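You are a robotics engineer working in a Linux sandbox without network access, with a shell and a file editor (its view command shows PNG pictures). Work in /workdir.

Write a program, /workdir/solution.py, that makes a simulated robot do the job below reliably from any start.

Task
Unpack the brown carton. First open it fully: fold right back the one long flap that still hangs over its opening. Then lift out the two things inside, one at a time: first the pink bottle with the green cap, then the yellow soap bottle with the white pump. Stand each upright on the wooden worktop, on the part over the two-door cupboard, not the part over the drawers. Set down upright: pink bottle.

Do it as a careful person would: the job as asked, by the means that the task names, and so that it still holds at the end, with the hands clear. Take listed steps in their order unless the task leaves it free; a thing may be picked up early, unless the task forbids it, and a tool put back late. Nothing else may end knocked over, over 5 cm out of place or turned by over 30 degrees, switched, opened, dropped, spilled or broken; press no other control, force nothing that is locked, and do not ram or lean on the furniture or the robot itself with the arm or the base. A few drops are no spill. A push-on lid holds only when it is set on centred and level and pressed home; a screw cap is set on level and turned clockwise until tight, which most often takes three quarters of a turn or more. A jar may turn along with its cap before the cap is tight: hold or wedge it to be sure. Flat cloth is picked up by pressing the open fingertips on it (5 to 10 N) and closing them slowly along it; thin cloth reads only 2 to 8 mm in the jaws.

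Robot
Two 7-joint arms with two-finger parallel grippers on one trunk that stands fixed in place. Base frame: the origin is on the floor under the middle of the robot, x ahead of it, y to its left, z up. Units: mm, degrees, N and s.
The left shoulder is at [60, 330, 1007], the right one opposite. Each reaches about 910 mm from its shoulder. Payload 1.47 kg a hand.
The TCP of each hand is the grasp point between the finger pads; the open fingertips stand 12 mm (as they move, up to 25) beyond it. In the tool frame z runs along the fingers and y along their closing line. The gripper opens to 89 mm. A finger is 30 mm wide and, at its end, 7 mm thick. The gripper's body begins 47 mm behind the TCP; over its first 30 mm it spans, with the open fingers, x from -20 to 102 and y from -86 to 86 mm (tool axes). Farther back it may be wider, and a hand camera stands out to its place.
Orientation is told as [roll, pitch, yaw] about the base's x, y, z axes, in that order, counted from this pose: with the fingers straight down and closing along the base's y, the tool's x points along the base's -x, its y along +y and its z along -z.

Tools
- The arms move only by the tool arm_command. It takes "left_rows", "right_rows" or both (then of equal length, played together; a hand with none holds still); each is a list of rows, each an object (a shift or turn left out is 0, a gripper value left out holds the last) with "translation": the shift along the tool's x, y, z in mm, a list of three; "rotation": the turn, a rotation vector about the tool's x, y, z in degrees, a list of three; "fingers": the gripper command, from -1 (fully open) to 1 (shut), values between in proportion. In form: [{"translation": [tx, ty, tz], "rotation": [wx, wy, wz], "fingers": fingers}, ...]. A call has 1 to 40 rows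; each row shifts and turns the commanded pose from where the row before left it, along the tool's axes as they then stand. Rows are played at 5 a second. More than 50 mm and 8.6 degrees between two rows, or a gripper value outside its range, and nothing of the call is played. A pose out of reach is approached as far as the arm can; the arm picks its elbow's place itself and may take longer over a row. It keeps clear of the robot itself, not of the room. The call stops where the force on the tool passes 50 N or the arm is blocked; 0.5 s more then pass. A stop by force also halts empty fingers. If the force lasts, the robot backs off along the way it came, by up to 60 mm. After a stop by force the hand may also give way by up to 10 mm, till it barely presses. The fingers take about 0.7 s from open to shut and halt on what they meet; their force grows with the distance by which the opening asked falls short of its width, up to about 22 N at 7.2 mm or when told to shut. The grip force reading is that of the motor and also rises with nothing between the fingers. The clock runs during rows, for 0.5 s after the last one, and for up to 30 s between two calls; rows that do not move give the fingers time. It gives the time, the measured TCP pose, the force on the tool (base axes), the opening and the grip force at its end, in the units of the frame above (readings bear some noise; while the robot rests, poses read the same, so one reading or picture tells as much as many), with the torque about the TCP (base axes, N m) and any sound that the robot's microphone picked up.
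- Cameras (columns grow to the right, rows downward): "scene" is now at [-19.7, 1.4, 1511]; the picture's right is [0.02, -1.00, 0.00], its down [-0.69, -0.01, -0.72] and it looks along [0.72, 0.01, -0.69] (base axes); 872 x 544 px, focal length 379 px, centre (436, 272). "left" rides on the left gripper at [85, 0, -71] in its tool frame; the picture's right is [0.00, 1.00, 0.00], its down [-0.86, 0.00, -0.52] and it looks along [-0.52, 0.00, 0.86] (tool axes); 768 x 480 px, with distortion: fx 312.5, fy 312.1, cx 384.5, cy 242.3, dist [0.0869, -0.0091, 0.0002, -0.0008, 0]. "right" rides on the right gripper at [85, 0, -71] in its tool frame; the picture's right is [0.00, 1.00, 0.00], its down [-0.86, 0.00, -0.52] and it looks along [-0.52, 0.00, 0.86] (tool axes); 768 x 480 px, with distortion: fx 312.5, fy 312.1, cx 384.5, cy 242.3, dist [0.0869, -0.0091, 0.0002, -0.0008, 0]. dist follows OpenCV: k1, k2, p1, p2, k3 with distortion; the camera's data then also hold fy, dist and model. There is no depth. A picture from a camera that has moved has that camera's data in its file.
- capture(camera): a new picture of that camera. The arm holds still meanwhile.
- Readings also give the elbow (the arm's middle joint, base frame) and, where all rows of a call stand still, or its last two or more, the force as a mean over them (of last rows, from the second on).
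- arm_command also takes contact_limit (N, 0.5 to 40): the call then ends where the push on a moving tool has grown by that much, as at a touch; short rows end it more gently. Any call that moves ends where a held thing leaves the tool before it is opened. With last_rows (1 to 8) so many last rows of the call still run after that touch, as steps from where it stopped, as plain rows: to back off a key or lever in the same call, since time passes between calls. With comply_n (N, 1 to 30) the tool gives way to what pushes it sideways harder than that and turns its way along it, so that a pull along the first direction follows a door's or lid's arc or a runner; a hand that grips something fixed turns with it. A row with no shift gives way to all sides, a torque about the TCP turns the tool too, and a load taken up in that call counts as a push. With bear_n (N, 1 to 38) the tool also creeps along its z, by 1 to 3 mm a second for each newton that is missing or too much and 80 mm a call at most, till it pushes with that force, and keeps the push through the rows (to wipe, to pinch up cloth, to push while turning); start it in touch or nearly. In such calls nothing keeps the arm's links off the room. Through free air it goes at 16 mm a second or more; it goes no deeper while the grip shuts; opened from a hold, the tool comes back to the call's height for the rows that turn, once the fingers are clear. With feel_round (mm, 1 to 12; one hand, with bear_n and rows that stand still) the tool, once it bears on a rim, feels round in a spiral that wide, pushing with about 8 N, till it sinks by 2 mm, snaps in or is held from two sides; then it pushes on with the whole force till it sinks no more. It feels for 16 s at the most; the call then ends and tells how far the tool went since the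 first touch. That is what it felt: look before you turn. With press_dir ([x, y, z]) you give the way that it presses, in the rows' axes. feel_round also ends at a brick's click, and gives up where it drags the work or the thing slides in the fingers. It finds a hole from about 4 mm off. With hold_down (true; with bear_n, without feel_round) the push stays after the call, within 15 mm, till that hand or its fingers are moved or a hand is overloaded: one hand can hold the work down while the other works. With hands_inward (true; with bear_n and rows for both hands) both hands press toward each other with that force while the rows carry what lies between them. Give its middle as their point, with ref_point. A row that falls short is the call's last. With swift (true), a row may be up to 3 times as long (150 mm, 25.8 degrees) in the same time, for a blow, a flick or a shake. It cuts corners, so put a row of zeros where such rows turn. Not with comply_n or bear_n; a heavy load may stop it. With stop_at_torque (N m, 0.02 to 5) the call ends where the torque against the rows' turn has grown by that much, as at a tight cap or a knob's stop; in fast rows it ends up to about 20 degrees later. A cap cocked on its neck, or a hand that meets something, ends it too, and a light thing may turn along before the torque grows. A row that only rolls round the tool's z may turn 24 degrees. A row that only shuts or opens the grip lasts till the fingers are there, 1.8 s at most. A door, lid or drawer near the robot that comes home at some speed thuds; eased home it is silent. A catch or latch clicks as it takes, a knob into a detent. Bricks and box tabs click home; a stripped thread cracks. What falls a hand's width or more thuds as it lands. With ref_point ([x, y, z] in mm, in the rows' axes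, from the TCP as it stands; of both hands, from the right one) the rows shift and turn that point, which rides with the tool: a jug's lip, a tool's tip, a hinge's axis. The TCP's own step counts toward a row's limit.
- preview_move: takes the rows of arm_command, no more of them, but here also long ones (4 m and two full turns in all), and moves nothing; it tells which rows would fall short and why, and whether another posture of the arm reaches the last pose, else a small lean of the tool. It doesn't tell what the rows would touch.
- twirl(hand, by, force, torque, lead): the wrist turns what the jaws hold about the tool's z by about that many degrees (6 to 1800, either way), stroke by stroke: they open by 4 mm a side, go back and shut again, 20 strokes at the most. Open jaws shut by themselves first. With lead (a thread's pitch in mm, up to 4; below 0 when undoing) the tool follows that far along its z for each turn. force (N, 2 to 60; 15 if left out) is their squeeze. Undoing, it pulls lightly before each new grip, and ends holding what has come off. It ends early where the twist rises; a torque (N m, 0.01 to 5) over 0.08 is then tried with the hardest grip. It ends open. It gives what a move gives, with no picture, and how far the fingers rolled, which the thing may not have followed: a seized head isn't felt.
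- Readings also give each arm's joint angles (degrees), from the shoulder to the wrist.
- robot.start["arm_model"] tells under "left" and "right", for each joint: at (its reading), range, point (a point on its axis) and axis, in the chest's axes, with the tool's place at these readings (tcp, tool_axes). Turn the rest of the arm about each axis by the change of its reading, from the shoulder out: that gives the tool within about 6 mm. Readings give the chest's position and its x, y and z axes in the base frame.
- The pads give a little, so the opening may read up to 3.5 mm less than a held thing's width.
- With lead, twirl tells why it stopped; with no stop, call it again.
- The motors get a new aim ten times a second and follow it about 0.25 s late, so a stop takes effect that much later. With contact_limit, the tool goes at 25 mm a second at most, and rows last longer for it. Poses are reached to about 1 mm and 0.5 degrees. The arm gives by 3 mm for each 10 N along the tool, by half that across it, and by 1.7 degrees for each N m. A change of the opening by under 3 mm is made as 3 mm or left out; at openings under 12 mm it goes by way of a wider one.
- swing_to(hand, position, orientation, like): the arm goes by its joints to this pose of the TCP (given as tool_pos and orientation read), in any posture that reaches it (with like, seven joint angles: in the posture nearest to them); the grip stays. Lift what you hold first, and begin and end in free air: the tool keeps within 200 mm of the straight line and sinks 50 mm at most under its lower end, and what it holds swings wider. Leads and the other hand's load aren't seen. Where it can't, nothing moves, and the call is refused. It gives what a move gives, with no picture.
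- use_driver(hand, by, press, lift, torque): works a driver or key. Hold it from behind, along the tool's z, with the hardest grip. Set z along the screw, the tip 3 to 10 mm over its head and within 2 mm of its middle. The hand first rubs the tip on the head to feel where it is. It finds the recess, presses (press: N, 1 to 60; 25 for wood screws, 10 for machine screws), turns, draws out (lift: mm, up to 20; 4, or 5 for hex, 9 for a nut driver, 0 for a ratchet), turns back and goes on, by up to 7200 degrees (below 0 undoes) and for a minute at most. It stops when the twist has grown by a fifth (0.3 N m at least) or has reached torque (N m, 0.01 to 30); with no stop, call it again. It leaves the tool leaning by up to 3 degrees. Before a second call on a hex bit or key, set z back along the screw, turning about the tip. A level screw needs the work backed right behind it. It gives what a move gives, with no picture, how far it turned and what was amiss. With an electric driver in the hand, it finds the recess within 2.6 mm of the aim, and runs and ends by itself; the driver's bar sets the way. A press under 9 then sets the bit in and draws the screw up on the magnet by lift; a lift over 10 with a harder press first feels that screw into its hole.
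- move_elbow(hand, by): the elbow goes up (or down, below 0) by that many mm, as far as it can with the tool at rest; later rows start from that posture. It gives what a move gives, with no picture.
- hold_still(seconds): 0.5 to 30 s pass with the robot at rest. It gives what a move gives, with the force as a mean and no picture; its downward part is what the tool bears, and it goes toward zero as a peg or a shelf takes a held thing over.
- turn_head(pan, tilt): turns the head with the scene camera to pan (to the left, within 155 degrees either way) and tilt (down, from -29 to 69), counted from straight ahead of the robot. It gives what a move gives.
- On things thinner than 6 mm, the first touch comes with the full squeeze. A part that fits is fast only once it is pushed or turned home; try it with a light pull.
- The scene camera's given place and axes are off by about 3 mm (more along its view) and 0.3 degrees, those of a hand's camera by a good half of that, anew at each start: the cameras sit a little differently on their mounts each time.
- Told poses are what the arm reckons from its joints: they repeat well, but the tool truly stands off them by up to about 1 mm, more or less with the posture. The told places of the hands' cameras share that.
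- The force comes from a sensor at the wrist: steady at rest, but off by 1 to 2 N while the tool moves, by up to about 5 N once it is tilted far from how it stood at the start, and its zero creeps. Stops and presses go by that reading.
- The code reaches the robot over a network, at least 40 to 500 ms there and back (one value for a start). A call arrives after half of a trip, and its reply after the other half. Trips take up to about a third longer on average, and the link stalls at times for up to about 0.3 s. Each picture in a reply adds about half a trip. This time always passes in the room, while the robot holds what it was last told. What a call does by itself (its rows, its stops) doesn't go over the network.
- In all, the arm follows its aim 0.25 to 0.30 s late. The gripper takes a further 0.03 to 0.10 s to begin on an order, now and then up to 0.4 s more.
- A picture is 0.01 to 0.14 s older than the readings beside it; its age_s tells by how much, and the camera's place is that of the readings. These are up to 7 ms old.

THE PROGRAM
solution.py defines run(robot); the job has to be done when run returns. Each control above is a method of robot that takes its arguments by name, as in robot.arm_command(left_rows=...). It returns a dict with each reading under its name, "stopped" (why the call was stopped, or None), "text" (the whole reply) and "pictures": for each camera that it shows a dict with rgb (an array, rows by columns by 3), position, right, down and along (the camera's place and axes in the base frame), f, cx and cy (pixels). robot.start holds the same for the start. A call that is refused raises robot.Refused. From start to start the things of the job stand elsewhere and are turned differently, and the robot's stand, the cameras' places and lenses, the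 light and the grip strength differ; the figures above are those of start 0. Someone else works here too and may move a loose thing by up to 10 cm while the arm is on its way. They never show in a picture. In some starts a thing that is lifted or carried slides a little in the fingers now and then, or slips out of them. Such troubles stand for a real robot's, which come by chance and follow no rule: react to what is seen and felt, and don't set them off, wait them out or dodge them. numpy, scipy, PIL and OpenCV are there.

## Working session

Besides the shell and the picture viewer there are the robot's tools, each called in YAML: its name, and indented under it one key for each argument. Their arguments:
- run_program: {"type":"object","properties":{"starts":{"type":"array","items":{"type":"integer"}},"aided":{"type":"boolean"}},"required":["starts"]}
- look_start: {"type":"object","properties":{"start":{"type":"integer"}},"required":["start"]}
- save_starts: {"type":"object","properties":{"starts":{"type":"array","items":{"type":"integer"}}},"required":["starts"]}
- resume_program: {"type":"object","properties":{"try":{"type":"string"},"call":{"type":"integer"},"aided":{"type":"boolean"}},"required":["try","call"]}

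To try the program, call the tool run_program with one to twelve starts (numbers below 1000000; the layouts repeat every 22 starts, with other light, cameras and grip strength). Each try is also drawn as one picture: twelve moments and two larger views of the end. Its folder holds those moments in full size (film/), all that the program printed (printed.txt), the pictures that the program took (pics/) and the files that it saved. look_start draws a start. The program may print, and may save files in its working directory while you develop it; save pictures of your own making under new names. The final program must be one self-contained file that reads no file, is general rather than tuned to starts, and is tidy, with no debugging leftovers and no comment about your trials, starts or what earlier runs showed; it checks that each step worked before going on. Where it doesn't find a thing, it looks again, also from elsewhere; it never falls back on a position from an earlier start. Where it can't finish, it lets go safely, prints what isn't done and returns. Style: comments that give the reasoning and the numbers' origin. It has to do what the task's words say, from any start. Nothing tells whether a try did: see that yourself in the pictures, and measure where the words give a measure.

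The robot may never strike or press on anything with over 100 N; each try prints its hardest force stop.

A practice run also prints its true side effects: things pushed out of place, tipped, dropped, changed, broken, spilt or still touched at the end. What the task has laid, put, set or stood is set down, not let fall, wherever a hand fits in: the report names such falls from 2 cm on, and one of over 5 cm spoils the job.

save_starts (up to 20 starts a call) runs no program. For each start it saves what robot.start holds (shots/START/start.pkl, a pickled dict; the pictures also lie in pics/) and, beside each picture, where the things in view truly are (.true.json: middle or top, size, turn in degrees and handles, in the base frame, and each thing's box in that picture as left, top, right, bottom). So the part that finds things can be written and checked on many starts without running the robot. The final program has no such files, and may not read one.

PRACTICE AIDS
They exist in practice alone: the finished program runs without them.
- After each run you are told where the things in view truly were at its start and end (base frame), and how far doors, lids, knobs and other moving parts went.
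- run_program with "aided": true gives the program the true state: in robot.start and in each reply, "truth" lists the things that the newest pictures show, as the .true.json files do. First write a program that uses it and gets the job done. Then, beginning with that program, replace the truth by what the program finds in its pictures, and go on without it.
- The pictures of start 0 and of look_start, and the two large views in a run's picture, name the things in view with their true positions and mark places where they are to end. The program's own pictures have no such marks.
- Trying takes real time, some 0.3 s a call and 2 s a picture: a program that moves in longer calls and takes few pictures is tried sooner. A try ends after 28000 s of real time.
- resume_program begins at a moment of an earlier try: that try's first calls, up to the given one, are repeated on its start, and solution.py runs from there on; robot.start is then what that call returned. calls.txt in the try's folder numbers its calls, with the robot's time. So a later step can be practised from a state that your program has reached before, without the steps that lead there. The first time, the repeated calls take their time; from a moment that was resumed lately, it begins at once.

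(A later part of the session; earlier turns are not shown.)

```bash
cd /workdir && cat src/d_*.py
```

```text
# ---------------------------------------------------------------------------------------------
# The arms
# ---------------------------------------------------------------------------------------------

FULL_OPENING = 88.7
# From the arm model: the wrist's middle lies 247 behind the TCP and 76 off the tool's axis, and
# the outstretched arm holds it 649 from the shoulder. 636 leaves the elbow a little bent.
WRIST_BACK, WRIST_ASIDE, STRETCH = 246.7, 76.0, 636.0


class Arm:
    """One arm. A pose is (position of the TCP, matrix with the tool's axes as columns)."""

    def __init__(self, robot, readings, name):
        self.robot, self.readings, self.name = robot, readings, name
        self.shoulder = np.array(readings["chest position"]) + (60, 330 * SIDE[name], 0)
        self.resting_place = self.shoulder + (270, 70 * SIDE[name], 243)

    @property
    def position(self):
        return np.array(self.readings[self.name + "_tool_pos"], float)

    @property
    def axes(self):
        told = Rotation.from_euler("xyz", self.readings[self.name + "_orientation"], degrees=True)
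        return told.as_matrix() @ np.diag([-1.0, 1.0, -1.0])

    @property
    def opening(self):
        return self.readings[self.name + "_opening"]

    def fingers(self):
        return [solid @ self.axes.T + self.position for solid in finger_solids(self.opening)]

    def solids(self):
        """The whole arm, generously, as it hides things from the head."""
        ball = drum((0.6, 0.6, -0.85), (1, 1, -0.3), (1, 1, 0.3), (0.6, 0.6, 0.85))
        joints = [self.shoulder + 90 * ball, self.readings[self.name + "_elbow"] + 90 * ball,
                  self.position - WRIST_BACK * self.axes[:, 2] + 115 * ball,
                  self.position + self.axes @ (20, 0, -90) + 95 * ball]
        return [np.vstack(link) for link in zip(joints, joints[1:])] + self.fingers()

    def reaches(self, position, axes):
        span = position - WRIST_BACK * axes[:, 2] - self.shoulder
        along = span @ axes[:, 2]
        return np.hypot(along, np.linalg.norm(span - along * axes[:, 2]) - WRIST_ASIDE) < STRETCH

    def at_ease(self, point, heading):
        """The wrist has room as long as the fingers point roughly away from the shoulder."""
        return abs(wrap(heading - bearing(point - self.shoulder))) < 65

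    def play(self, rows, **options):
        """Play any number of rows; tells why the arm stopped early, or None."""
        for first in range(0, len(rows), 40):
            self.readings.update(self.robot.arm_command(
                **{self.name + "_rows": rows[first:first + 40]}, **options))
            if self.readings["stopped"]:
                break
        return self.readings["stopped"]

    def rows(self, poses, step, turn_step):
        """Rows that lead straight from pose to pose, by up to so many mm and degrees each."""
        here, axes = self.position, self.axes
        rows = []
        for there, new_axes in poses:
            spin = Rotation.from_matrix(axes.T @ new_axes).as_rotvec(degrees=True)
            count = 1 + int(max(np.linalg.norm(there - here) / step,
                                np.linalg.norm(spin) / turn_step))
            for _ in range(count):
                rows.append({"translation": ((there - here) @ axes / count).tolist(),
                             "rotation": (spin / count).tolist()})
                axes = axes @ turn(spin, 1 / count)
            here = there
        return rows

    def can_follow(self, poses):
        """Ask the robot whether its joints and its own body allow this way."""
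        try:
            reply = self.robot.preview_move(**{self.name + "_rows": self.rows(poses, 1000, 180)})
        except self.robot.Refused:
            return False
        return "fall short" not in reply["text"]

    def move(self, poses, step=40.0, opening=None, **options):
        rows = self.rows(poses, step, 8)
        if opening is not None:
            rows[0]["fingers"] = 1 - 2 * opening / FULL_OPENING
        return self.play(rows, **options)

    def travel(self, poses, within=15, **options):
        """A move through free air, which has to arrive."""
        stopped = self.move(poses, **options)
        if stopped or np.linalg.norm(self.position - poses[-1][0]) > within:
            raise GiveUp(f"the {self.name} hand didn't get there: {stopped or 'out of reach'}")

    def set_opening(self, opening):
        self.play([{"fingers": 1 - 2 * opening / FULL_OPENING}] * 2)

    def back_off(self, distance, **options):
        """Draw the fingers back the way they point."""
        return self.move([(self.position - distance * self.axes[:, 2], self.axes)], 20, **options)

    def unwind(self):
        """Roll the hand back toward the middle of the wrist's range, if it's far from there.

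        The camera is then on the far side, where it stays on top as the fingers tilt forward.
        """
        joints = self.readings[self.name + "_joint angles"]
        roll = SIDE[self.name] * (joints[4] + joints[6])
        if abs(roll) > 100:
            self.play([{"rotation": [0, 0, roll / 16]}] * 16)

    def rest(self):
        """Go ahead of the shoulder, over everything on the worktop and out of the head's view."""
        risen = self.position + np.clip(self.resting_place[2] - 60 - self.position[2], 0, None) * UP
        if risen[2] > self.position[2] and self.reaches(risen, self.axes):
            self.move([(risen, self.axes)])
        self.unwind()
        # With its wrist bent the other way, the arm ends some 50 mm short, which is clear enough.
        self.travel([(self.resting_place, tool_axes(0, 30))], within=100)


# ---------------------------------------------------------------------------------------------
# Planning: how to take hold of a bottle, how to carry it and where to stand it
# ---------------------------------------------------------------------------------------------

@dataclass
class Grip:
    """How a kind of bottle is taken. Only its top is in reach of the fingers in the carton."""
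    kind: Kind
    hand: str               # the one on the bottle's side of the carton
    headings: tuple         # of the fingers, from the bottle's x axis, the best first
    tilts: range            # of the fingers, from straight down, the best first
    height: float           # of the pinched point over the bottle's foot
    pinch: tuple            # where that point lies in the tool frame
    width: float            # of the part that is pinched
    opening: float          # on the way in
    deeper: float = 0.0     # how far the pads then feel their way down to the bottle's shoulder


# The cap is pinched from the side, well away from the tab that flips its lid.
PINK_GRIP = Grip(PINK, "left", headings=(-52, -62, -75, 55, 70, 128, 118, 105, -125, -110),
                 tilts=range(35, 61, 3), height=187, pinch=(2, 0, 17), width=40, opening=70)
# The collar is pinched, not the head, which is the pump; the spout lies between the fingers. They
# open only a little, as their knuckles come close to the carton's wall. The collar is just 17 mm
# high, so all of it has to lie between the pads in case the bottle slides.
SOAP_GRIP = Grip(SOAP, "right", headings=(50, 43, 35, 27, 20, 230, 215, 200),
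                 tilts=range(12, 35, 2), height=129, pinch=(-6, 0, 18), width=30, opening=42,
                 deeper=12)

STAND_OFF = 60.0            # the last look is taken this far back along the fingers
CLEAR_OF = 70.0             # drawn back that far, the fingers have left the bottle
WIDER = 14.0                # outside the carton there's room to open that much more


def plan_grasp(arm, grip, bottle, carton):
    """The pose in which to shut the fingers: in reach, and with the hand clear of the board."""
    hand = hand_points(grip.opening)
    pinch = bottle.to_base(grip.height * UP)
    options = []
    for rank, offset in enumerate(grip.headings):
        if not arm.at_ease(pinch, bottle.yaw + offset):
            continue
        for tilt in grip.tilts:
            axes = tool_axes(bottle.yaw + offset, tilt)
            way = [pinch - axes @ grip.pinch - back * axes[:, 2] for back in (0, 30, STAND_OFF)]
            if all(arm.reaches(position, axes) for position in way):
                gap = min(carton.distance(hand @ axes.T + position).min() for position in way)
                if gap > -2:        # the models are that much on the safe side
                    options.append((min(gap, 6) - 0.5 * rank - 0.1 * tilt, (way[0], axes)))
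    if not options:
        raise GiveUp(f"there's no room for the fingers at the {grip.kind.name}")
    return max(options, key=lambda option: option[0])[1]


class Hold:
    """A bottle as it sits in a hand."""

    def __init__(self, arm, grip, bottle, pose):
        position, axes = pose
        self.arm, self.grip = arm, grip
        self.as_taken = Bottle(bottle.kind, (bottle.foot - position) @ axes, axes.T @ bottle.axes)
        self.slide = self.swing = 0.0
        self.sunk_at_first = 0.0        # the hand camera's error, as measured before the lift

    @property
    def firm(self):
        """Is anything between the fingers? The thinnest part that they can catch is 24 wide."""
        return 18 < self.arm.opening < self.grip.width + 6

    def move(self, poses, **options):
        """Move the hand with the bottle; tells why it stopped early, or None."""
        stopped = self.arm.move(poses, **options)
        if stopped:
            # Losing the bottle can feel like a touch, and such a stop halts the empty fingers
            # half shut, where they would still seem to hold it.
            self.arm.set_opening(0)
        return stopped

    def in_tool(self):
        return slid(self.as_taken, self.slide, self.swing, self.grip.height, np.array([0, 1, 0]))

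    def in_base(self, bottle):
        arm = self.arm
        return Bottle(bottle.kind, arm.position + arm.axes @ bottle.foot, arm.axes @ bottle.axes)

    @property
    def bottle(self):
        return self.in_base(self.in_tool())

    def pose_for(self, foot, axes):
        """The tool's pose that has the bottle's foot there and gives it those axes."""
        held = self.in_tool()
        axes = axes @ held.axes.T
        return foot - axes @ held.foot, axes

    def carried(self, foot, yaw):
        """The pose that has the foot there, the bottle leaning only as far as the reach needs."""
        away = foot - self.arm.shoulder
        pivot = unit(np.cross(away, UP))
        for angle in np.arange(0, 30, 0.5):
            # Leaning lowers the foot's edge, which is made up for.
            raised = foot + self.grip.kind.half_length * np.sin(np.radians(angle)) * UP
            pose = self.pose_for(raised, turn(pivot, angle) @ turn(UP, yaw))
            if self.arm.reaches(*pose):
                break
        return pose

    def way(self, start, end, yaws):
        """Poses 35 mm apart that take the foot along a straight line, turning it between yaws."""
        shares = np.linspace(0, 1, int(np.linalg.norm(end - start) / 35) + 2)[1:]
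        return [self.carried(start + k * (end - start), yaws[0] + k * wrap(yaws[1] - yaws[0]))
                for k in shares]


def plan_place(hold, start, worktop, carton):
    """Where to stand the bottle, as (foot, yaw): on bare wood, with room all round it."""
    arm, grip, kind = hold.arm, hold.grip, hold.grip.kind
    room = worktop.room(carton)
    outline = ring(kind.half_length, kind.half_width, 0)
    options = []
    for point in worktop.points[::2, ::2][room[::2, ::2] > 30]:
        for aside in (0, 15, -15, 40, -40, 70, -70):
            # Best is the narrow side to the head, which then sees how the bottle hangs.
            for yaw in bearing(point) + aside + np.array([0, 180]):
                position, axes = hold.pose_for(point + 50 * UP, turn(UP, yaw))
                if not (arm.at_ease(point, bearing(axes[:, 0])) and arm.reaches(position, axes)):
                    continue
                margin = room[worktop.cells(point + outline @ turn(UP, yaw).T)].min()
                if margin >= 8:
                    # Room counts most, up to 30 mm. In case the bottle should fall, the way is
                    # best short and the place a bottle's length back from the edge.
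                    merit = (min(margin, 30) - 0.4 * abs(aside)
                             - 0.08 * np.linalg.norm((point - start)[:2])
                             + 0.1 * min(worktop.setback[worktop.cells(point)], kind.height))
                    options.append((merit, point, yaw))
    hand = hand_points(grip.opening + WIDER)
    for _, foot, yaw in sorted(options, key=lambda option: -option[0]):
        position, axes = hold.pose_for(foot, turn(UP, yaw))
        shifts = [0 * UP, 40 * UP, 80 * UP, -STAND_OFF * axes[:, 2]]
        swept = np.vstack([hand @ axes.T + position + shift for shift in shifts])
        if worktop.headroom(swept) > 10 and carton.distance(swept).min() > 10:
            return foot, yaw
    raise GiveUp(f"there's no free place in reach for the {kind.name}")


@dataclass
class Handling:
    """The tool's poses for one handling of a lying bottle, and the state that it's left in."""
    approach: tuple
    contact: tuple
    way: list
    retreat: list
    goal: np.ndarray


class Righting:
    """Plans how a lying bottle is stood up again.

    The pads give way to about 0.25 N m, and a level bottle hangs on its top with up to 0.3. So its
    foot stays on the worktop until it's steep, and the hand turns along with it. Where there's no
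    room or reach for that, it's first slid aside under the fingertips.
    """

    HOVER = 20.0            # of the foot over the worktop, before it's felt down
    RUN_UP = 120.0          # the hand comes in along the fingers from that far

    def __init__(self, arm, grip, lie, worktop, carton):
        self.arm, self.lie, self.worktop, self.carton = arm, lie, worktop, carton
        # The fingertips reach 10 mm past the bottle's axis, which lies 22 over the worktop.
        self.grip = replace(grip, height=lie.height, width=lie.width, opening=lie.width + 22,
                            pinch=(0, 0, 14), deeper=0)
        # The wrist's middle may lie to any side of the tool's axis.
        wrist = drum((60, 60, -200), (126, 126, -WRIST_BACK), (70, 70, -310))
        self.hand = np.vstack([hand_points(self.grip.opening)[::3], wrist])
        kind = lie.kind
        self.skin = np.vstack(kind.top + [ring(kind.half_length - 6, kind.half_width - 6, height)
                                          for height in np.arange(8, 0.65 * kind.height, 15)])
        roomy = worktop.room(carton) > kind.half_length + 8
        self.places = worktop.points[::5, ::5][roomy[::5, ::5]]

    def plan(self, start):
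        self.worktop.flatten(self.lie.bottle(start).to_base(self.skin))
        for options in (self.raisings(start), self.slides(start)):
            for option in islice(options, 15):
                poses = [option.approach, option.contact, *option.way, *option.retreat]
                if self.arm.can_follow(poses):
                    return option
        raise GiveUp(f"the {self.lie.kind.name} lies where it can't be stood up")

    def clear(self, points, over, beside):
        return self.worktop.headroom(points) > over and self.carton.distance(points).min() > beside

    def hand_fits(self, poses):
        hands = (self.hand @ axes.T + position for position, axes in poses)
        return (all(self.arm.reaches(*pose) for pose in poses)
                and all(self.clear(hand, 0, 6) for hand in hands))

    def bottle_fits(self, states):
        """It may pass over the map's lowest level, which is also that of shadows."""
        bottles = map(self.lie.bottle, states)
        return all(self.clear(bottle.to_base(self.skin), -15, 0) for bottle in bottles)

    def run_up(self, position, axes):
        return [(position - back * axes[:, 2], axes) for back in np.linspace(self.RUN_UP, 0, 4)]

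    def retreat(self, position, axes):
        """Back along the fingers, then up over the carton and a standing bottle."""
        back = position - CLEAR_OF * axes[:, 2]
        return [(back, axes), (np.append(back[:2], self.carton.z + 250), axes)]

    def raisings(self, start):
        """Ways to stand it on a free place, those that shift and turn it least first."""
        lie, lying = self.lie, self.lie.bottle(start)
        pinch, along = lying.to_base(lie.height * UP), turn(UP, start[3])[:, 0]
        grasps = []
        for cant, lean in product(lie.cants, lie.leans):
            axes = turn(along, cant) @ tool_axes(start[3] + 180 * (lean < 0), abs(lean))
            way_in = self.run_up(pinch - axes @ self.grip.pinch, axes)
            if self.hand_fits(way_in):
                # A steep hand at the end keeps the wrist high and clear of things.
                grasps.append((lean + 2 * abs(cant), way_in))
        distances = np.linalg.norm(self.places[:, :2] - start[:2], axis=1)
        options = product(grasps, np.argsort(distances)[:60:4], range(-180, 181, 45))
        shares = np.linspace(0, 1, 13)[1:]
        for (_, way_in), place, spin in sorted(
                options, key=lambda o: o[0][0] + distances[o[1]] + abs(o[2]) / 2):
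            goal = np.array([*self.places[place], start[3] + spin, 90])
            hold, standing = Hold(self.arm, self.grip, lying, way_in[-1]), lie.bottle(goal)
            end = hold.pose_for(standing.foot, standing.axes)
            if not self.hand_fits([end] + self.retreat(*end)):
                continue
            # It rises evenly, but shifts and turns mostly once its foot is off the wood.
            states = start + np.outer(shares ** 2, goal - start)
            states[:, 4] = start[4] + shares * (90 - start[4])
            states[:, 2] += self.HOVER * ramp(states[:, 4], 50, 75)
            way = [hold.pose_for(b.foot, b.axes) for b in map(lie.bottle, states)]
            if self.hand_fits(way) and self.bottle_fits(states[1:]):
                yield Handling(way_in[0], way_in[-1], way, self.retreat(*end), goal)

    def slides(self, start):
        """Ways to slide it to where it can be raised, short ones toward the shoulder first."""
        spot = self.lie.bottle(start).to_base(0.35 * self.lie.kind.height * UP)
        spot[2] += spot[2] - start[2]       # on top of the body, over its centre of mass
        outward = bearing(spot - self.arm.shoulder)
        for far, direction in product(range(30, 220, 30), (180, 150, 210, 120, 240, 90, 270)):
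            shift = far * turn(UP, outward + direction)[:, 0]
            states = [start + (*(share * shift), 0, 0) for share in (0.25, 0.5, 0.75, 1)]
            if (self.worktop.setback[self.worktop.cells(spot + shift)] < 45
                    or not self.bottle_fits(states) or not any(self.raisings(states[-1]))):
                continue
            for aside, tilt in product((0, 30, -30), (30, 45, 60)):
                axes = tool_axes(outward + aside, tilt)
                position = spot - axes @ (-15, 0, 24)       # the shut fingertips' lower edge
                way_in = self.run_up(position, axes)
                way = [(position + share * shift, axes) for share in (0.5, 1)]
                if self.hand_fits(way_in + way + self.retreat(*way[-1])):
                    yield Handling(way_in[0], way_in[-1], way, self.retreat(*way[-1]), states[-1])
                    break
```

```bash
cd /workdir && cat src/e_*.py
```

```text
# ---------------------------------------------------------------------------------------------
# The job
# ---------------------------------------------------------------------------------------------

HEAD_TILT = 42.0            # shows the worktop, the fronts under it and a lifted bottle
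FOLDED_BACK = 155.0         # the flap's stop is at 170, and its angle is measured to about 8
SAFE_SLIDE = 10.0           # a third of the cap's length, and thrice the error of its measure
# A held bottle can slide by 51 mm at the most. From this height it's felt down, and if it falls
# from there, its top lands well under the closing fingertips.
LOW = 65.0
ATTEMPTS = 5


class Job:
    def __init__(self, robot):
        self.robot, self.readings = robot, dict(robot.start)
        self.arms = {name: Arm(robot, self.readings, name) for name in SIDE}
        # At the start the hand cameras see much of the worktop, which gives their colour casts.
        self.casts = {name: View(robot.start["pictures"][name]).cast for name in SIDE}
        self.head_error = np.zeros(3)
        self.carton = Carton(0, 0, USUAL_WORKTOP, 0, 35)
        self.worktop = None
        self.hold = None            # while the fingers are shut on a bottle
        self.taken_from = None      # that bottle as it stood in the carton
        self.placed = {}            # by name, the bottles that stand on the worktop
        self.to_do = ["open the carton"]
        self.to_do += [f"stand the {kind.name} on the worktop" for kind in (PINK, SOAP)]

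    def do(self):
        for arm in self.arms.values():
            arm.travel([(arm.resting_place, arm.axes)])
            arm.rest()
        self.search_carton()
        self.open_carton()
        self.to_do.pop(0)
        for grip in (PINK_GRIP, SOAP_GRIP):
            self.unpack(grip)
            self.to_do.pop(0)
            self.check_placed()

    # ----- Looking -----

    def look(self, camera):
        view = View(self.robot.capture(camera=camera)["pictures"][camera], self.casts.get(camera))
        self.casts[camera] = view.cast
        if camera == "scene":
            view.origin -= self.head_error
        else:
            view.hide(self.arms[camera].fingers())
        return view

    def head_views(self):
        """A picture straight ahead and, as long as more are asked for, from other directions."""
        for pan, tilt in ((0, HEAD_TILT), (20, HEAD_TILT + 8), (-20, HEAD_TILT - 8)):
            if np.abs(np.array(self.readings["head pan, tilt"]) - (pan, tilt)).max() > 1:
                self.readings.update(self.robot.turn_head(pan=pan, tilt=tilt))
            yield self.look("scene")

    def search_carton(self):
        """Find the carton roughly: with the head, or failing that with a hand from above."""
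        for view in self.head_views():
            if self.see_carton(view):
                return
        for arm in self.arms.values():
            arm.travel([(arm.shoulder + (420, -200 * SIDE[arm.name], 300), tool_axes(0, 60))])
            view = self.look(arm.name)
            arm.rest()
            if self.see_carton(view):
                return
        raise GiveUp("the carton can't be found")

    def see_carton(self, view, free_height=False):
        """Bring the carton's place up to date from this picture; tells whether it shows in it."""
        steps = dict(x=6, y=6, yaw=2, **(dict(z=5) if free_height else {}))
        carton = fit_carton([view], self.carton, steps)
        if carton_quality(view, carton) < GOOD_CARTON:
            carton = find_carton(view, self.carton)
            if carton is None:
                return False
        self.carton = carton
        return True

    def measure_carton(self, arm):
        """Look down on the carton until it is seen where it was expected; gives the picture."""
        for _ in range(ATTEMPTS):
            expected = self.carton
            arm.travel([(expected.to_base([-50, -10, 360]), tool_axes(expected.yaw + 20, 55))],
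                       opening=FULL_OPENING)
            view = self.look(arm.name)
            if not self.see_carton(view, free_height=True):
                arm.rest()
                self.search_carton()
            elif np.linalg.norm(self.carton.foot - expected.foot) < 30:
                return view
        raise GiveUp("the carton can't be measured")

    def align_head(self, view):
        """The hand camera is near and the head far, so what they differ by is the head's error."""
        error = fit_carton([view], self.carton, dict(x=5, y=5)).foot - self.carton.foot
        if np.linalg.norm(error) < 20:
            self.head_error += error
            view.origin -= error

    def survey(self):
        """Map the worktop and check on the carton, with both arms at rest."""
        for view in self.head_views():
            if not self.see_carton(view):
                continue
            edge = front_edge(view, self.carton.z)
            span = edge and cupboard_span(view, self.carton.z, edge)
            if span:
                self.worktop = Worktop(self.carton.z, edge, span)
            if self.worktop:
                self.worktop.update(view, self.carton.solids())
                return view
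        raise GiveUp("the carton or the cupboard can't be made out")

    # ----- The flap -----

    def open_carton(self):
        arm = self.arms["right"]
        for _ in range(ATTEMPTS):
            self.measure_carton(arm)
            if not self.push_flap(arm):
                continue
            self.carton = replace(self.carton, flap=Carton.OPEN)
            from_above = self.measure_carton(arm)
            arm.rest()
            from_head = next(self.head_views())
            self.align_head(from_head)
            self.carton = fit_flap([from_above, from_head], self.carton)
            if self.carton.flap > FOLDED_BACK:
                self.carton = replace(self.carton, flap=Carton.OPEN)
                return
        raise GiveUp("the flap won't fold back")

    def push_flap(self, arm):
        """Sweep the flap over with the shut fingertips; False if the carton has moved meanwhile.

        The fingers come from behind it, between the two bottles, and follow its arc, so that they
        don't rub on it and drag the light carton along.
        """
        carton = self.carton
        axes = tool_axes(carton.yaw + 20, 55)
        corners = box((-15, 15), (-7, 7), [24]) @ axes.T
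        hinge, out = carton.to_base([carton.HALF_X, -8, carton.RIM + 2]), carton.axes[:, 0]

        def against(angle, radius=52):
            """The pose with a fingertip's corner on the inner face, two thirds of the way up."""
            a = np.radians(angle)
            along, normal = np.sin(a) * UP - np.cos(a) * out, np.cos(a) * UP + np.sin(a) * out
            corner = corners[np.argmax(corners @ normal)]
            return hinge + radius * along - 1.5 * normal - corner, axes

        first = max(carton.flap - 15, 20)
        start = against(first, 60)[0]
        arm.travel([(start - 30 * out - 70 * axes[:, 2], axes)], opening=0)
        if (not self.see_carton(self.look(arm.name))
                or np.linalg.norm(self.carton.foot - carton.foot) > 8):
            return False
        sweep = [against(angle) for angle in np.arange(first + 10, 161, 10)]
        if not (arm.move([(start - 20 * out + 10 * UP, axes), (start, axes)], step=15)
                or sweep and arm.move(sweep, step=12)):
            # The carton slides at 3 N, so the flap's stop is felt for with less.
            arm.move([against(carton.OPEN + 6)], step=1.5, contact_limit=2)
        arm.travel([(arm.position + 40 * UP - 10 * out, axes)])
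        return True

    # ----- The bottles -----

    def unpack(self, grip):
        arm = self.arms[grip.hand]
        self.survey()
        for attempt in range(ATTEMPTS):
            found = self.reach_for(arm, grip)
            if found is None:
                continue
            bottle, pose = found
            planned = Hold(arm, grip, bottle, pose)
            foot, yaw = plan_place(planned, bottle.foot, self.worktop, self.carton)
            if not (self.take(arm, grip, bottle, pose) and self.lift(attempt == ATTEMPTS - 1)):
                self.release()
                continue
            try:
                return self.deliver(foot, yaw)
            except Fell as trouble:
                print(f"Looking for it, as {trouble}.")
                self.release(WIDER)
                # If it isn't on the worktop, it may have dropped back into the carton.
                if self.stand_up(grip, foot):
                    return
        raise GiveUp(f"the {grip.kind.name} can't be got out of the carton")

    def look_inside(self, arm, grip):
        """Find a bottle in the carton from above, trying several sides; gives (bottle, picture)."""
        for aside, back in ((0, 50), (-25, 90), (25, 20)):
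            carton = self.carton
            axes = tool_axes(carton.yaw + grip.headings[0] + aside, 50)
            position = carton.to_base([0, 50 * SIDE[arm.name], 0]) - back * axes[:, 2]
            position[2] = carton.z + 330
            arm.travel([(position, axes)], opening=grip.opening)
            view = self.look(arm.name)
            if not self.see_carton(view):
                arm.rest()
                self.survey()
                continue
            bottle = find_bottle(view, grip.kind, self.carton)
            if bottle is not None:
                return bottle, view
        raise GiveUp(f"the {grip.kind.name} isn't seen standing in the carton")

    def reach_for(self, arm, grip):
        """Bring the hand up to the bottle; gives (bottle, grasp), or None if it has moved."""
        bottle, from_above = self.look_inside(arm, grip)
        position, axes = plan_grasp(arm, grip, bottle, self.carton)
        arm.travel([(position - STAND_OFF * axes[:, 2], axes)])
        close_up = self.look(arm.name)
        seen, quality = fit_top([close_up], bottle)
        if quality < GOOD_TOP or np.linalg.norm(seen.foot - bottle.foot) > 7:
            arm.back_off(40)
            return None
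        bottle, _ = fit_top([from_above, close_up], seen)
        return bottle, (bottle.to_base(grip.height * UP) - axes @ grip.pinch, axes)

    def take(self, arm, grip, bottle, pose):
        """Go in by feel and shut the fingers; tells whether they hold the part that was meant."""
        self.hold, self.taken_from = Hold(arm, grip, bottle, pose), bottle
        arm.move([pose], step=10, contact_limit=3)
        if np.linalg.norm(arm.position - pose[0]) > 6 or not self.shut():
            return False
        if not grip.deeper:
            return True
        # That has centred the bottle, so the pads can go on with 2 mm to spare on each side. They
        # end just over the shoulder, whose taper would squeeze the bottle out.
        arm.set_opening(grip.width + 4)
        arm.move([(arm.position - grip.deeper * UP, arm.axes)], step=1.2, contact_limit=2)
        arm.move([(arm.position + 2 * UP, arm.axes)])
        return self.shut()

    def shut(self):
        """Shut the fingers where they are; tells whether the opening is the right one."""
        arm, grip = self.hold.arm, self.hold.grip
        self.hold = Hold(arm, grip, self.taken_from, (arm.position, arm.axes))
        arm.set_opening(0)
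        return abs(arm.opening - grip.width) <= 3

    def sunk(self):
        """How far the held bottle has slid down, as the hand itself can tell."""
        hold = self.hold
        if hold.grip.kind is PINK:
            view = self.look(hold.arm.name)
            return fit_sunk(view, hold.in_base(hold.as_taken)) - hold.sunk_at_first
        # The white pump doesn't stand out from the room, but its head is 6 mm thinner than the
        # collar: the jaws close by that much once the collar has left them, 20 mm down or more.
        return 27.0 if hold.arm.opening < hold.grip.width - 3 else 0.0

    @property
    def carrying_height(self):
        """Of the foot: over the flaps' tips by more than one slide."""
        return self.carton.z + Carton.TOP + 25

    def lift(self, last_try):
        """Raise the bottle straight out of the carton; tells whether it's out and still held.

        The hold is checked once it bears the weight. A bottle that has slid hangs from the pads'
        ends, so it's stood back for a new hold, unless it's by then as near to the worktop.
        """
        hold, stood = self.hold, self.taken_from
        hold.sunk_at_first = self.sunk()
        first = [hold.carried(stood.foot + h * UP, stood.yaw) for h in (7, 15, 35, LOW)]
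        second = hold.way(stood.foot + LOW * UP, np.append(stood.foot[:2], self.carrying_height),
                          (stood.yaw, stood.yaw))
        for leg in (first, second):
            stopped = hold.move(leg, step=50)
            if not hold.firm:
                print(f"The {stood.kind.name} slipped out of the fingers; taking it again.")
                return False
            hold.slide = self.sunk()
            if stopped or leg is first and hold.slide > SAFE_SLIDE and not last_try:
                print(f"The {stood.kind.name} isn't held well; standing it back for a new hold.")
                self.put_back()
                return False
        return True

    def see_hold(self):
        """Measure how the bottle hangs in the fingers."""
        hold, view = self.hold, self.look("scene")
        view.hide(hold.arm.fingers(), margin=1)
        as_taken = hold.in_base(hold.as_taken)
        slide, swing, quality = fit_held(view, as_taken, hold.grip.height, hold.arm.axes[:, 1])
        # From its wide side the label breaks up the outline, and a swing looks like a slide.
        edge_on = abs(wrap(2 * (as_taken.yaw - bearing(as_taken.foot - view.origin)))) < 2 * 25
        if not edge_on or quality < GOOD_BODY:
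            slide, swing = self.sunk(), hold.swing
        # Less than 7 mm and 4.5 degrees is within the error of these measures.
        hold.slide = slide if slide > 7 else 0.0
        hold.swing = swing if abs(swing) > 4.5 else 0.0

    def check_hold(self):
        if not self.hold.firm:
            raise Fell(f"the {self.hold.grip.kind.name} slipped out of the fingers")

    def carry(self, poses):
        stopped = self.hold.move(poses, step=50)
        self.check_hold()
        if stopped:
            raise GiveUp(f"the {self.hold.grip.kind.name} met something on its way: {stopped}")

    def carry_to(self, foot, yaw):
        """Take the bottle across at carrying height and down till it's low over that place."""
        hold, now = self.hold, self.hold.bottle
        low = foot + LOW * UP
        if np.linalg.norm((now.foot - foot)[:2]) > 25:
            start, end = (np.append(p[:2], self.carrying_height) for p in (now.foot, foot))
            # Each corner is given twice, so that the arm doesn't cut it.
            self.carry(hold.way(now.foot, start, (now.yaw, now.yaw))
                       + hold.way(start, end, (now.yaw, yaw)) + [hold.carried(end, yaw)]
                       + hold.way(end, low, (yaw, yaw)))
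        elif now.foot[2] > low[2]:
            self.carry(hold.way(np.append(foot[:2], now.foot[2]), low, (yaw, yaw)))

    def deliver(self, foot, yaw):
        hold, arm = self.hold, self.hold.arm
        # Someone may have put a thing on the place since it was chosen.
        view = self.look("scene")
        view.hide(arm.solids() + hold.bottle.body + self.carton.solids(), margin=6)
        self.worktop.update(view, self.carton.solids())
        for _ in range(ATTEMPTS):
            if self.worktop.room(self.carton)[self.worktop.cells(foot)] > hold.grip.kind.half_width:
                if self.set_down(foot, yaw):
                    break
                self.worktop.block(foot)
            foot, yaw = plan_place(hold, hold.bottle.foot, self.worktop, self.carton)
        else:
            raise GiveUp(f"no place on the worktop takes the {hold.grip.kind.name}")
        self.release(WIDER)
        arm.rest()
        self.placed[hold.grip.kind.name] = Bottle(hold.grip.kind, foot, turn(UP, yaw))

    def set_down(self, foot, yaw):
        """Stand the bottle there by feel; False if it comes down on something in the way."""
        hold = self.hold
        self.carry_to(foot, yaw)
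        for _ in range(4):
            self.see_hold()
            gap = hold.bottle.foot[2] - foot[2]
            if hold.bottle.tilt > 3 and gap > 15:
                self.carry([hold.carried(foot + gap * UP, yaw)])
            if self.feel_down(lambda height: hold.carried(foot + height * UP, yaw), gap):
                if hold.bottle.foot[2] - foot[2] < 10:
                    return True
        return False

    def feel_down(self, pose_at, gap):
        """Lower the held bottle through a gap and up to 12 mm more; tells whether it touched."""
        # The arm stops 0.25 s late, so the last millimetres go at 6 mm a second.
        heights = [*np.arange(gap - 3, 10, -3.0), *np.arange(min(gap, 10), min(gap, 0) - 12, -1.2)]
        touched = self.hold.move([pose_at(height) for height in heights], contact_limit=2.5)
        self.check_hold()
        return bool(touched)

    def put_back(self):
        """Stand the bottle where it was taken from, and let go."""
        with suppress(Fell):        # it's then looked for like any other time
            self.set_down(self.taken_from.foot, self.taken_from.yaw)
        self.release()

    def release(self, wider=0):
        if self.hold is not None:
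            hold, self.hold = self.hold, None
            hold.arm.set_opening(hold.grip.opening + wider)
            hold.arm.back_off(CLEAR_OF)

    # ----- A fallen bottle -----

    def stand_up(self, grip, near):
        """Get a bottle that fell near there to stand; False if it isn't on the worktop."""
        arm, kind = self.arms[grip.hand], grip.kind
        arm.rest()
        from_head = next(self.head_views())
        for _ in range(ATTEMPTS):
            self.see_carton(from_head)
            found = self.search_worktop(arm, kind, near)
            if found is None:
                return False
            lie, state = found
            if lie.slope < 90:
                state = self.handle(arm, grip, lie, state, from_head)
            arm.rest()
            bottle, from_head = lie.bottle(state), next(self.head_views())
            if lie.slope == 90 or state[4] == 90 and stands(from_head, bottle):
                if self.worktop.setback[self.worktop.cells(bottle.foot)] < kind.half_width:
                    raise GiveUp(f"the {kind.name} has landed beside the cupboard's worktop")
                self.placed[kind.name] = bottle
                return True
            near = bottle.to_base(kind.height / 2 * UP)
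        raise GiveUp(f"the {kind.name} won't be stood up")

    def handle(self, arm, grip, lie, state, from_head):
        """Raise a lying bottle, or slide it to where that can be done; gives the state aimed at."""
        bottle = lie.bottle(state)
        from_head.hide(bottle.body + bottle.top, margin=5)
        self.worktop.update(from_head, self.carton.solids() + bottle.body + bottle.top)
        righting = Righting(arm, grip, lie, self.worktop, self.carton)
        handling = righting.plan(state)
        if handling.goal[4] == 90:
            self.raise_bottle(righting, bottle, handling)
        else:
            self.slide_bottle(arm, handling)
        return handling.goal

    def search_worktop(self, arm, kind, near):
        """Look down there, then on all sides of it; gives (lie, state) or None."""
        for shift in ((0, 0), (0, 130), (-130, 0), (0, -130), (130, 60)):
            target = near[:2] + shift * np.array([1, SIDE[arm.name]])
            # Only a bottle near the picture's middle is measured well enough to be taken.
            for _ in range(2):
                axes = tool_axes(bearing(target - arm.shoulder[:2]), 45)
                arm.move([(np.append(target - 70 * axes[:2, 2], self.carton.z + 310), axes)],
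                         opening=FULL_OPENING)
                view = self.look(arm.name)
                view.hide(self.carton.solids())
                found = find_fallen(view, kind, self.carton.z)
                if found is None:
                    break
                middle = found[0].bottle(found[1]).to_base(0.4 * kind.height * UP)
                if not self.worktop.bears(middle):
                    break
                if np.linalg.norm(middle[:2] - target) < 140:
                    return found
                target = middle[:2]
        return None

    def slide_bottle(self, arm, handling):
        """Press the shut fingertips on the lying bottle and draw it along the worktop."""
        position, axes = handling.contact
        arm.travel([handling.approach, (position - 20 * axes[:, 2] + 8 * UP, axes)], opening=0)
        down = [(position + height * UP, axes) for height in (8, -12)]
        if arm.move(down, step=3, contact_limit=3):
            # With 8 N the pads hold on the bottle better than the bottle does on the wood.
            shift = handling.way[-1][0] - position
            arm.move([(arm.position + shift, axes)], step=8,
                     bear_n=8, press_dir=(-UP @ axes).tolist())
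        arm.move([(arm.position + 20 * UP, axes)] + handling.retreat[1:])

    def raise_bottle(self, righting, bottle, handling):
        """Pinch the lying bottle, swing it up on its foot and stand it down."""
        arm, way = righting.arm, handling.way
        position, axes = handling.contact
        arm.travel([handling.approach, (position - 40 * axes[:, 2], axes)],
                   opening=righting.grip.opening)
        if self.take(arm, righting.grip, bottle, handling.contact):
            # The bottle's weight and its rubbing on the wood come to less than 6 N.
            stopped = self.hold.move(way, step=20, contact_limit=10)
            if stopped and self.hold.firm:
                reached = np.argmin([np.linalg.norm(pose[0] - arm.position) for pose in way])
                arm.move(way[:reached][::-1] + [handling.contact], step=20, contact_limit=10)
            elif not stopped:
                position, axes = way[-1]
                with suppress(Fell):
                    self.feel_down(lambda height: (position + (height - Righting.HOVER) * UP, axes),
                                   Righting.HOVER)
        self.release()
        arm.move([(np.append(arm.position[:2], handling.retreat[-1][0][2]), arm.axes)])

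    # ----- The end -----

    def check_placed(self):
        """With the hands clear, see that what has been put down so far still stands."""
        for grip in (PINK_GRIP, SOAP_GRIP):
            bottle = self.placed.get(grip.kind.name)
            if bottle and not stands(next(self.head_views()), bottle):
                self.to_do.insert(0, f"stand the {grip.kind.name} on the worktop")
                if not self.stand_up(grip, bottle.foot):
                    raise GiveUp(f"the {grip.kind.name} isn't seen where it was put")
                self.to_do.pop(0)

    def let_go(self):
        """After a failure: stand what is held back in the carton and take the hands away."""
        steps = [self.release] + [arm.rest for arm in self.arms.values()]
        if self.hold is not None and self.hold.firm:
            steps.insert(0, self.put_back)
        for step in steps:
            try:
                step()
            except (GiveUp, self.robot.Refused) as trouble:
                print(f"While letting go: {trouble}.")


def run(robot):
    job = Job(robot)
    try:
        job.do()
        print("Done: the carton is open and both bottles stand on the worktop over the cupboard.")
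    except (GiveUp, robot.Refused) as trouble:
        job.let_go()
        print(f"Stopped, as {trouble}. Not done: {'; '.join(job.to_do)}.")
```

```bash
cd /workdir && cat dev/off.py dev/toppletest.py dev/droptest.py dev/logwrap.py dev/brief.sh; cat /tmp/mc.py /tmp/pl.py /tmp/a.py
```

```text
import sys,glob,json,pickle,os
sys.path.insert(0,'/workdir/dev')
from PIL import Image
for f in sorted(glob.glob('/workdir/src/[a-e]_*.py')): exec(open(f).read())
np.set_printoptions(precision=1,suppress=True,linewidth=200)
def pic(run,name):
    p=json.load(open(f'/workdir/runs/{run}/pics/{name}.json'));p['rgb']=np.array(Image.open(f'/workdir/runs/{run}/pics/{name}.png').convert('RGB'));return p
class FakeRobot:
    class Refused(Exception): pass
    def preview_move(self,**k): return {'text':''}
def arms():
    rd={'chest position':[0,0,1007]}
    out={n:Arm(FakeRobot(),rd,n) for n in SIDE}
    for a in out.values(): a.can_follow=lambda poses: True
    return out
def scene(run,name='026_scene'):
    cf=f'/tmp/off_{run}_{name}.pkl'
    v=View(pic(run,name))
    if os.path.exists(cf): c,edge,span=pickle.load(open(cf,'rb'));c=Carton(*c)
    else:
        c=find_carton(v,Carton(0,0,870,0,170));edge=front_edge(v,870);span=cupboard_span(v,870,edge)
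        pickle.dump(((c.x,c.y,c.z,c.yaw,c.flap),edge,span),open(cf,'wb'))
    w=Worktop(870,edge,span);w.update(v,c.solids())
    return v,c,w
def show(w,c,extra=(),scale=3):
    im=np.zeros(w.bare.shape+(3,),np.uint8);im[w.bare]=(200,180,140);im[~w.inside]//=2
    h=w.height>0;im[h]=np.stack([np.clip(w.height[h]*2,0,255),0*w.height[h],np.clip(255-w.height[h]*2,0,255)],1)
    im=cv2.resize(im,None,fx=scale,fy=scale,interpolation=cv2.INTER_NEAREST)
    def poly(s,col):
        q=((np.asarray(s)[:,:2]-w.points[0,0,:2])/w.CELL+.5)*scale
        cv2.polylines(im,[cv2.convexHull(np.int32(q[:,::-1]))],True,col,1)
    for s in c.solids(): poly(s,(255,255,255))
    for s,col in extra: poly(s,col)
    return im[::-1,::-1]
RUNS=[os.path.basename(d) for d in sorted(glob.glob('/workdir/runs/02[89]_*'))]


# ---- dev: topple each bottle gently once, after it has touched down, to exercise the recovery ----
import os
_rng = np.random.default_rng(int.from_bytes(os.urandom(4), 'little'))
_set_down, _dropped = Job.set_down, set()
def _topple(self, foot, yaw):
    hold = self.hold; kind = hold.grip.kind; arm = hold.arm
    if kind.name in _dropped or self.carton.contains(foot):
        return _set_down(self, foot, yaw)
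    _dropped.add(kind.name)
    if kind is SOAP:
        yaw = _rng.uniform(-85, -60); heading = yaw - 90; foot = foot + (25, 20, 0); tilt = 38
    else:
        yaw = _rng.uniform(45, 60); heading = yaw + 90; tilt = 22; foot = foot + (0, 30, 0)
    _set_down(self, foot, yaw)
    pivot = foot + (kind.half_width - 3) * turn(UP, heading)[:, 0]; ax = turn(UP, heading)[:, 1]
    p, a = arm.position, arm.axes
    arm.move([(pivot + turn(ax, t) @ (p - pivot) + 2 * UP, turn(ax, t) @ a) for t in np.linspace(0, tilt, 6)[1:]])
    arm.set_opening(88)
    print('TESTDROP', kind.name, np.round(foot), round(heading))
    self.readings[arm.name + '_opening'] = 0.0
    self.check_hold()
Job.set_down = _topple
_raisings, _seen = Righting.raisings, set()
def _plan_slide_first(self, start, _plan=Righting.plan):
    if self.lie.kind.name not in _seen and SLIDE_FIRST:
        _seen.add(self.lie.kind.name)
        self.raisings = lambda s: iter(()) if s is start else _raisings(self, s)
        try: return _plan(self, start)
        except GiveUp: del self.raisings
    return _plan(self, start)
Righting.plan = _plan_slide_first
SLIDE_FIRST = False


# ---- dev: let each bottle go once in its descent (a little tilted), to exercise the recovery ----
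import os
_rng = np.random.default_rng(int.from_bytes(os.urandom(4), 'little'))
_carry, _dropped = Job.carry, set()
def _drop_carry(self, poses):
    hold = self.hold; kind = hold.grip.kind; arm = hold.arm
    if kind.name in _dropped or len(poses) < 5 or self.carton.contains(self.hold.in_base(hold.as_taken).foot + poses[-1][0] - arm.position):
        return _carry(self, poses)
    _dropped.add(kind.name)
    k = 0
    _carry(self, poses[:len(poses) - k])
    a = hold.bottle.yaw + _rng.uniform(-25, 25); a = a if np.cos(np.radians(a)) * (1 if kind is PINK else -1) * (1 if _rng.random() < 0.15 else -1) > 0 else a + 180; tilt = 17 if kind is PINK else 33
    arm.move([(arm.position, turn(turn(UP, a)[:, 0], tilt) @ arm.axes)])
    arm.set_opening(hold.grip.width + 30)
    print('TESTDROP', kind.name, k, np.round(hold.bottle.foot), round(a))
    self.readings[arm.name + '_opening'] = 0.0
    self.check_hold()
Job.carry = _drop_carry


# ---- dev logging ----
_run = run
def run(robot):
    import sys, time
    np.set_printoptions(precision=1, suppress=True, linewidth=250)
    log = open('log.txt', 'w', buffering=1)
    def who():
        f = sys._getframe(2); n = []
        while f and len(n) < 4:
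            if f.f_code.co_name not in ('play', 'move', 'travel', 'look', 'w', 'run', 'do'): n.append(f.f_code.co_name)
            f = f.f_back
        return '<'.join(n[:2])
    class R:
        start = robot.start; Refused = robot.Refused
        def __getattr__(s, name):
            def w(**k):
                r = getattr(robot, name)(**k)
                h = 'left' if 'left_rows' in k else 'right' if 'right_rows' in k else None
                if h and name != 'preview_move': print(who(), h[0], len(k[h + '_rows']), 't', r['time_s'], r[h + '_tool_pos'], r[h + '_orientation'], 'F', r[h + '_force'], 'op', r[h + '_opening'], 'q', np.round(r[h + '_joint angles']).astype(int), (r['stopped'] or '')[:110], file=log)
                elif name == 'preview_move': print(who(), name, 'SHORT' if 'fall short' in r['text'] else 'ok', file=log)
                else: print(who(), name, k, file=log)
                return r
            return w
    def spy(name, show):
        f = globals()[name]
        def w(*a, **k):
            t = time.process_time(); r = f(*a, **k); print('    ', name, show(r, *a), f'{time.process_time() - t:.2f}s', file=log); return r
        globals()[name] = w
    B = lambda b: None if b is None else f'{b.foot} yaw {b.yaw:.1f}'
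    C = lambda c: None if c is None else np.array([c.x, c.y, c.z, c.yaw, c.flap])
    spy('carton_quality', lambda r, v, c: f'{C(c)} {r:.2f}')
    spy('fit_flap', lambda r, *a: C(r))
    spy('fit_top', lambda r, *a: f'{B(r[0])} {r[1]:.2f}')
    spy('fit_held', lambda r, *a: np.round(r, 2).tolist())
    spy('fit_sunk', lambda r, *a: round(r, 1))
    spy('stands', lambda r, *a: r)
    spy('front_edge', lambda r, *a: np.round(r, 2).tolist() if r else r)
    spy('cupboard_span', lambda r, *a: np.array(r))
    spy('plan_grasp', lambda r, arm, g, b, c: f'{r[0]} heading {bearing(r[1][:, 0]):.0f} tilt {np.degrees(np.arccos(-r[1][2, 2])):.0f} gap {c.distance(hand_points(g.opening) @ r[1].T + r[0]).min():.1f}')
    spy('plan_place', lambda r, h, s, w, c: f'{r[0]} yaw {r[1]:.0f} room {w.room(c)[w.cells(r[0])]:.0f}')
    spy('find_fallen', lambda r, *a: r and f'roll {r[0].roll} {r[1]}')
    _plan = Righting.plan
    def plan(self, start):
        t = time.process_time()
        try: r = _plan(self, start)
        finally: print('     plan', f'{time.process_time() - t:.1f}s', file=log)
        print('     handling', r.contact[0], 'z', np.round(r.contact[1][:, 2], 2).tolist(), 'goal', r.goal, file=log); return r
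    Righting.plan = plan
    _run(R())
#!/bin/bash
# brief.sh RUNPREFIX : one compact line per try
for d in /workdir/runs/$1_*; do echo "== $(basename $d) $(grep -v '^$' $d/printed.txt | grep -v '^Done' | cut -c1-60 | tr '\n' '|')"; grep -E 'fit_held|fit_sunk|stands False|set_down<.* t |left the tool|^lift<.* r ' $d/log.txt | sed -E 's/ +fit_held / H/; s/ +fit_sunk /s/; s/ [0-9.]+s$//; s/^([a-z_]+)<[a-z_]+ . [0-9]+ t [0-9.]+ \[[^,]*,[^,]*, ([0-9]+)[.0-9]*\].*op ([0-9.]+) .*left the tool.*/LOST:\1 z\2/; s/^set_down<[a-z_]+ . [0-9]+ t [0-9.]+ \[[^,]*,[^,]*, ([0-9.]+)\].*op ([0-9.]+) q [^]]*\] *(stopped)?.*/DOWN z\1 op\2 \3/; s/^lift<.* op ([0-9]+).*/o\1/; /^carry/d' | tr '\n' ' '; echo; done
exec(open('/workdir/dev/off.py').read())
import time,copy
from collections import Counter
A=arms();rng=np.random.default_rng(1)
tab={}
for run in RUNS[:22:2]:
    v,c,w0=scene(run)
    b=Bottle(PINK,c.to_base([0,50,5]),c.axes)
    pose=plan_grasp(A['left'],PINK_GRIP,b,c)
    foot,yaw=plan_place(Hold(A['left'],PINK_GRIP,b,pose),b.foot,w0,c)
    out=[]
    for h in range(0,360,30):
        st=np.array([*(foot[:2]+rng.normal(0,25,2)+22*turn(UP,h)[:2,0]),870,h,0]);lie=LIES[0]
        w=copy.deepcopy(w0);R=Righting(A['left'],PINK_GRIP,lie,w,c)
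        pts=lie.bottle(st).to_base(R.skin)
        if c.distance(pts).min()<0 or any(c.contains(p) for p in pts): out.append('  #  ');continue
        t=time.time()
        try: r=R.plan(st);k='R' if r.goal[4]==90 else 'S'
        except GiveUp: k='-'
        out.append(f'{k}{time.time()-t:3.0f}s');tab.setdefault(h,Counter())[k]+=1
    print(run[-3:],np.round([c.x,c.y]),np.round(foot[:2]),' '.join(out),flush=True)
print({h:dict(t) for h,t in sorted(tab.items())})
exec(open('/workdir/dev/off.py').read())
A=arms();ims=[]
for run in RUNS[:22]:
    v,c,w=scene(run);ex=[];txt=''
    for g,dy in ((PINK_GRIP,50),(SOAP_GRIP,-50)):
        b=Bottle(g.kind,c.to_base([0,dy,5]),c.axes);arm=A[g.hand]
        pose=plan_grasp(arm,g,b,c)
        foot,yaw=plan_place(Hold(arm,g,b,pose),b.foot,w,c)
        n=turn(UP,yaw)[:,1];k=g.kind
        m=w.room(c)[w.cells(foot+ring(k.half_length,k.half_width,0)@turn(UP,yaw).T)].min()
        txt+=f' | {foot[:2]} yaw {yaw:4.0f} aside {wrap(yaw-bearing(foot)):4.0f} margin {m:3.0f} setback {w.setback[w.cells(foot)]:4.0f} topple {min(w.setback[w.cells(foot+s*100*n)] for s in (1,-1)):4.0f}'
        ex+=[(s,(0,255,0)) for s in Bottle(k,foot,turn(UP,yaw)).body]
    print(run[-3:],np.round([c.x,c.y]),txt);ims.append(cv2.resize(show(w,c,ex,2),(466,232)))
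ims+=[0*ims[0]]*2
Image.fromarray(np.vstack([np.hstack(ims[i:i+3]) for i in range(0,24,3)])).save('/tmp/v.png')
exec(open('/workdir/dev/off.py').read())
import time
run='029_start171'
v,c,w=scene(run);print(c)
A=arms()
hv=View(pic(run,'050_left'),View(pic(run,'000_left')).cast);hv.hide(c.solids())
lie,state=find_fallen(hv,PINK,870);print(lie.roll,state)
b=lie.bottle(state)
fh=View(pic(run,'048_scene'),v.cast);fh.hide(b.body+b.top,margin=5);w.update(fh,c.solids()+b.body+b.top)
R=Righting(A['left'],PINK_GRIP,lie,w,c)
im0=show(w,c,[(s,(0,255,0)) for s in b.body+b.top])
w.flatten(b.to_base(R.skin))
im1=show(w,c,[(s,(0,255,0)) for s in b.body+b.top])
Image.fromarray(np.hstack([im0,im1])).save('/tmp/v.png')
start=state
spot = lie.bottle(start).to_base(0.35 * 205 * UP);spot[2]+=spot[2]-start[2]
outward=bearing(spot-R.arm.shoulder);print(spot,outward)
for far, direction in product(range(30, 220, 30), (180, 150, 210, 120, 240, 90, 270)):
    shift = far * turn(UP, outward + direction)[:, 0]
    states = [start + (*(share * shift), 0, 0) for share in (0.25, 0.5, 0.75, 1)]
    bf=R.bottle_fits(states);ra=bf and any(R.raisings(states[-1]))
    hf=[]
    for aside, tilt in product((0, 30, -30), (30, 45, 60)):
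        axes = tool_axes(outward + aside, tilt);position = spot - axes @ (-15, 0, 24);way_in = R.run_up(position, axes)
        way = [(position + share * shift, axes) for share in (0.5, 1)]
        hf.append(int(R.hand_fits(way_in + way + R.retreat(*way[-1]))))
    print(far,direction,bf,ra,hf)
```

```bash
cd /workdir && ls runs | tail -30 && ls runs/029_start171 runs/029_start171/pics && cat runs/029_start171/printed.txt && python /tmp/a.py | head -3
```

```text
026_start149
027_start144
027_start145
027_start149
028_start150
028_start151
028_start152
028_start153
028_start154
028_start155
028_start156
028_start157
028_start158
028_start159
028_start160
028_start161
029_start162
029_start163
029_start164
029_start165
029_start166
029_start167
029_start168
029_start169
029_start170
029_start171
029_start172
029_start173
030_start170
031_start171
runs/029_start171:
calls.txt
film
film.png
pics
printed.txt
solution.py

runs/029_start171/pics:
000_left.json
000_left.png
000_right.json
000_right.png
000_scene.json
000_scene.png
010_scene.json
010_scene.png
012_right.json
012_right.png
015_right.json
015_right.png
023_right.json
023_right.png
025_scene.json
025_scene.png
026_scene.json
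026_scene.png
028_left.json
028_left.png
031_left.json
031_left.png
035_left.json
035_left.png
037_left.json
037_left.png
039_left.json
039_left.png
040_scene.json
040_scene.png
048_scene.json
048_scene.png
050_left.json
050_left.png
Looking for it, as the pink bottle slipped out of the fingers.
Stopped, as the pink bottle lies where it can't be stood up. Not done: stand the pink bottle on the worktop; stand the soap bottle on the worktop.
Carton(x=np.float64(697.4569690843531), y=np.float64(-99.04417921923691), z=870, yaw=np.float64(-0.43802159256251916), flap=170)
90 [745.4 226.9 870.    9.8   0. ]
[816.1 239.1 914. ] -6.854808008438444
```

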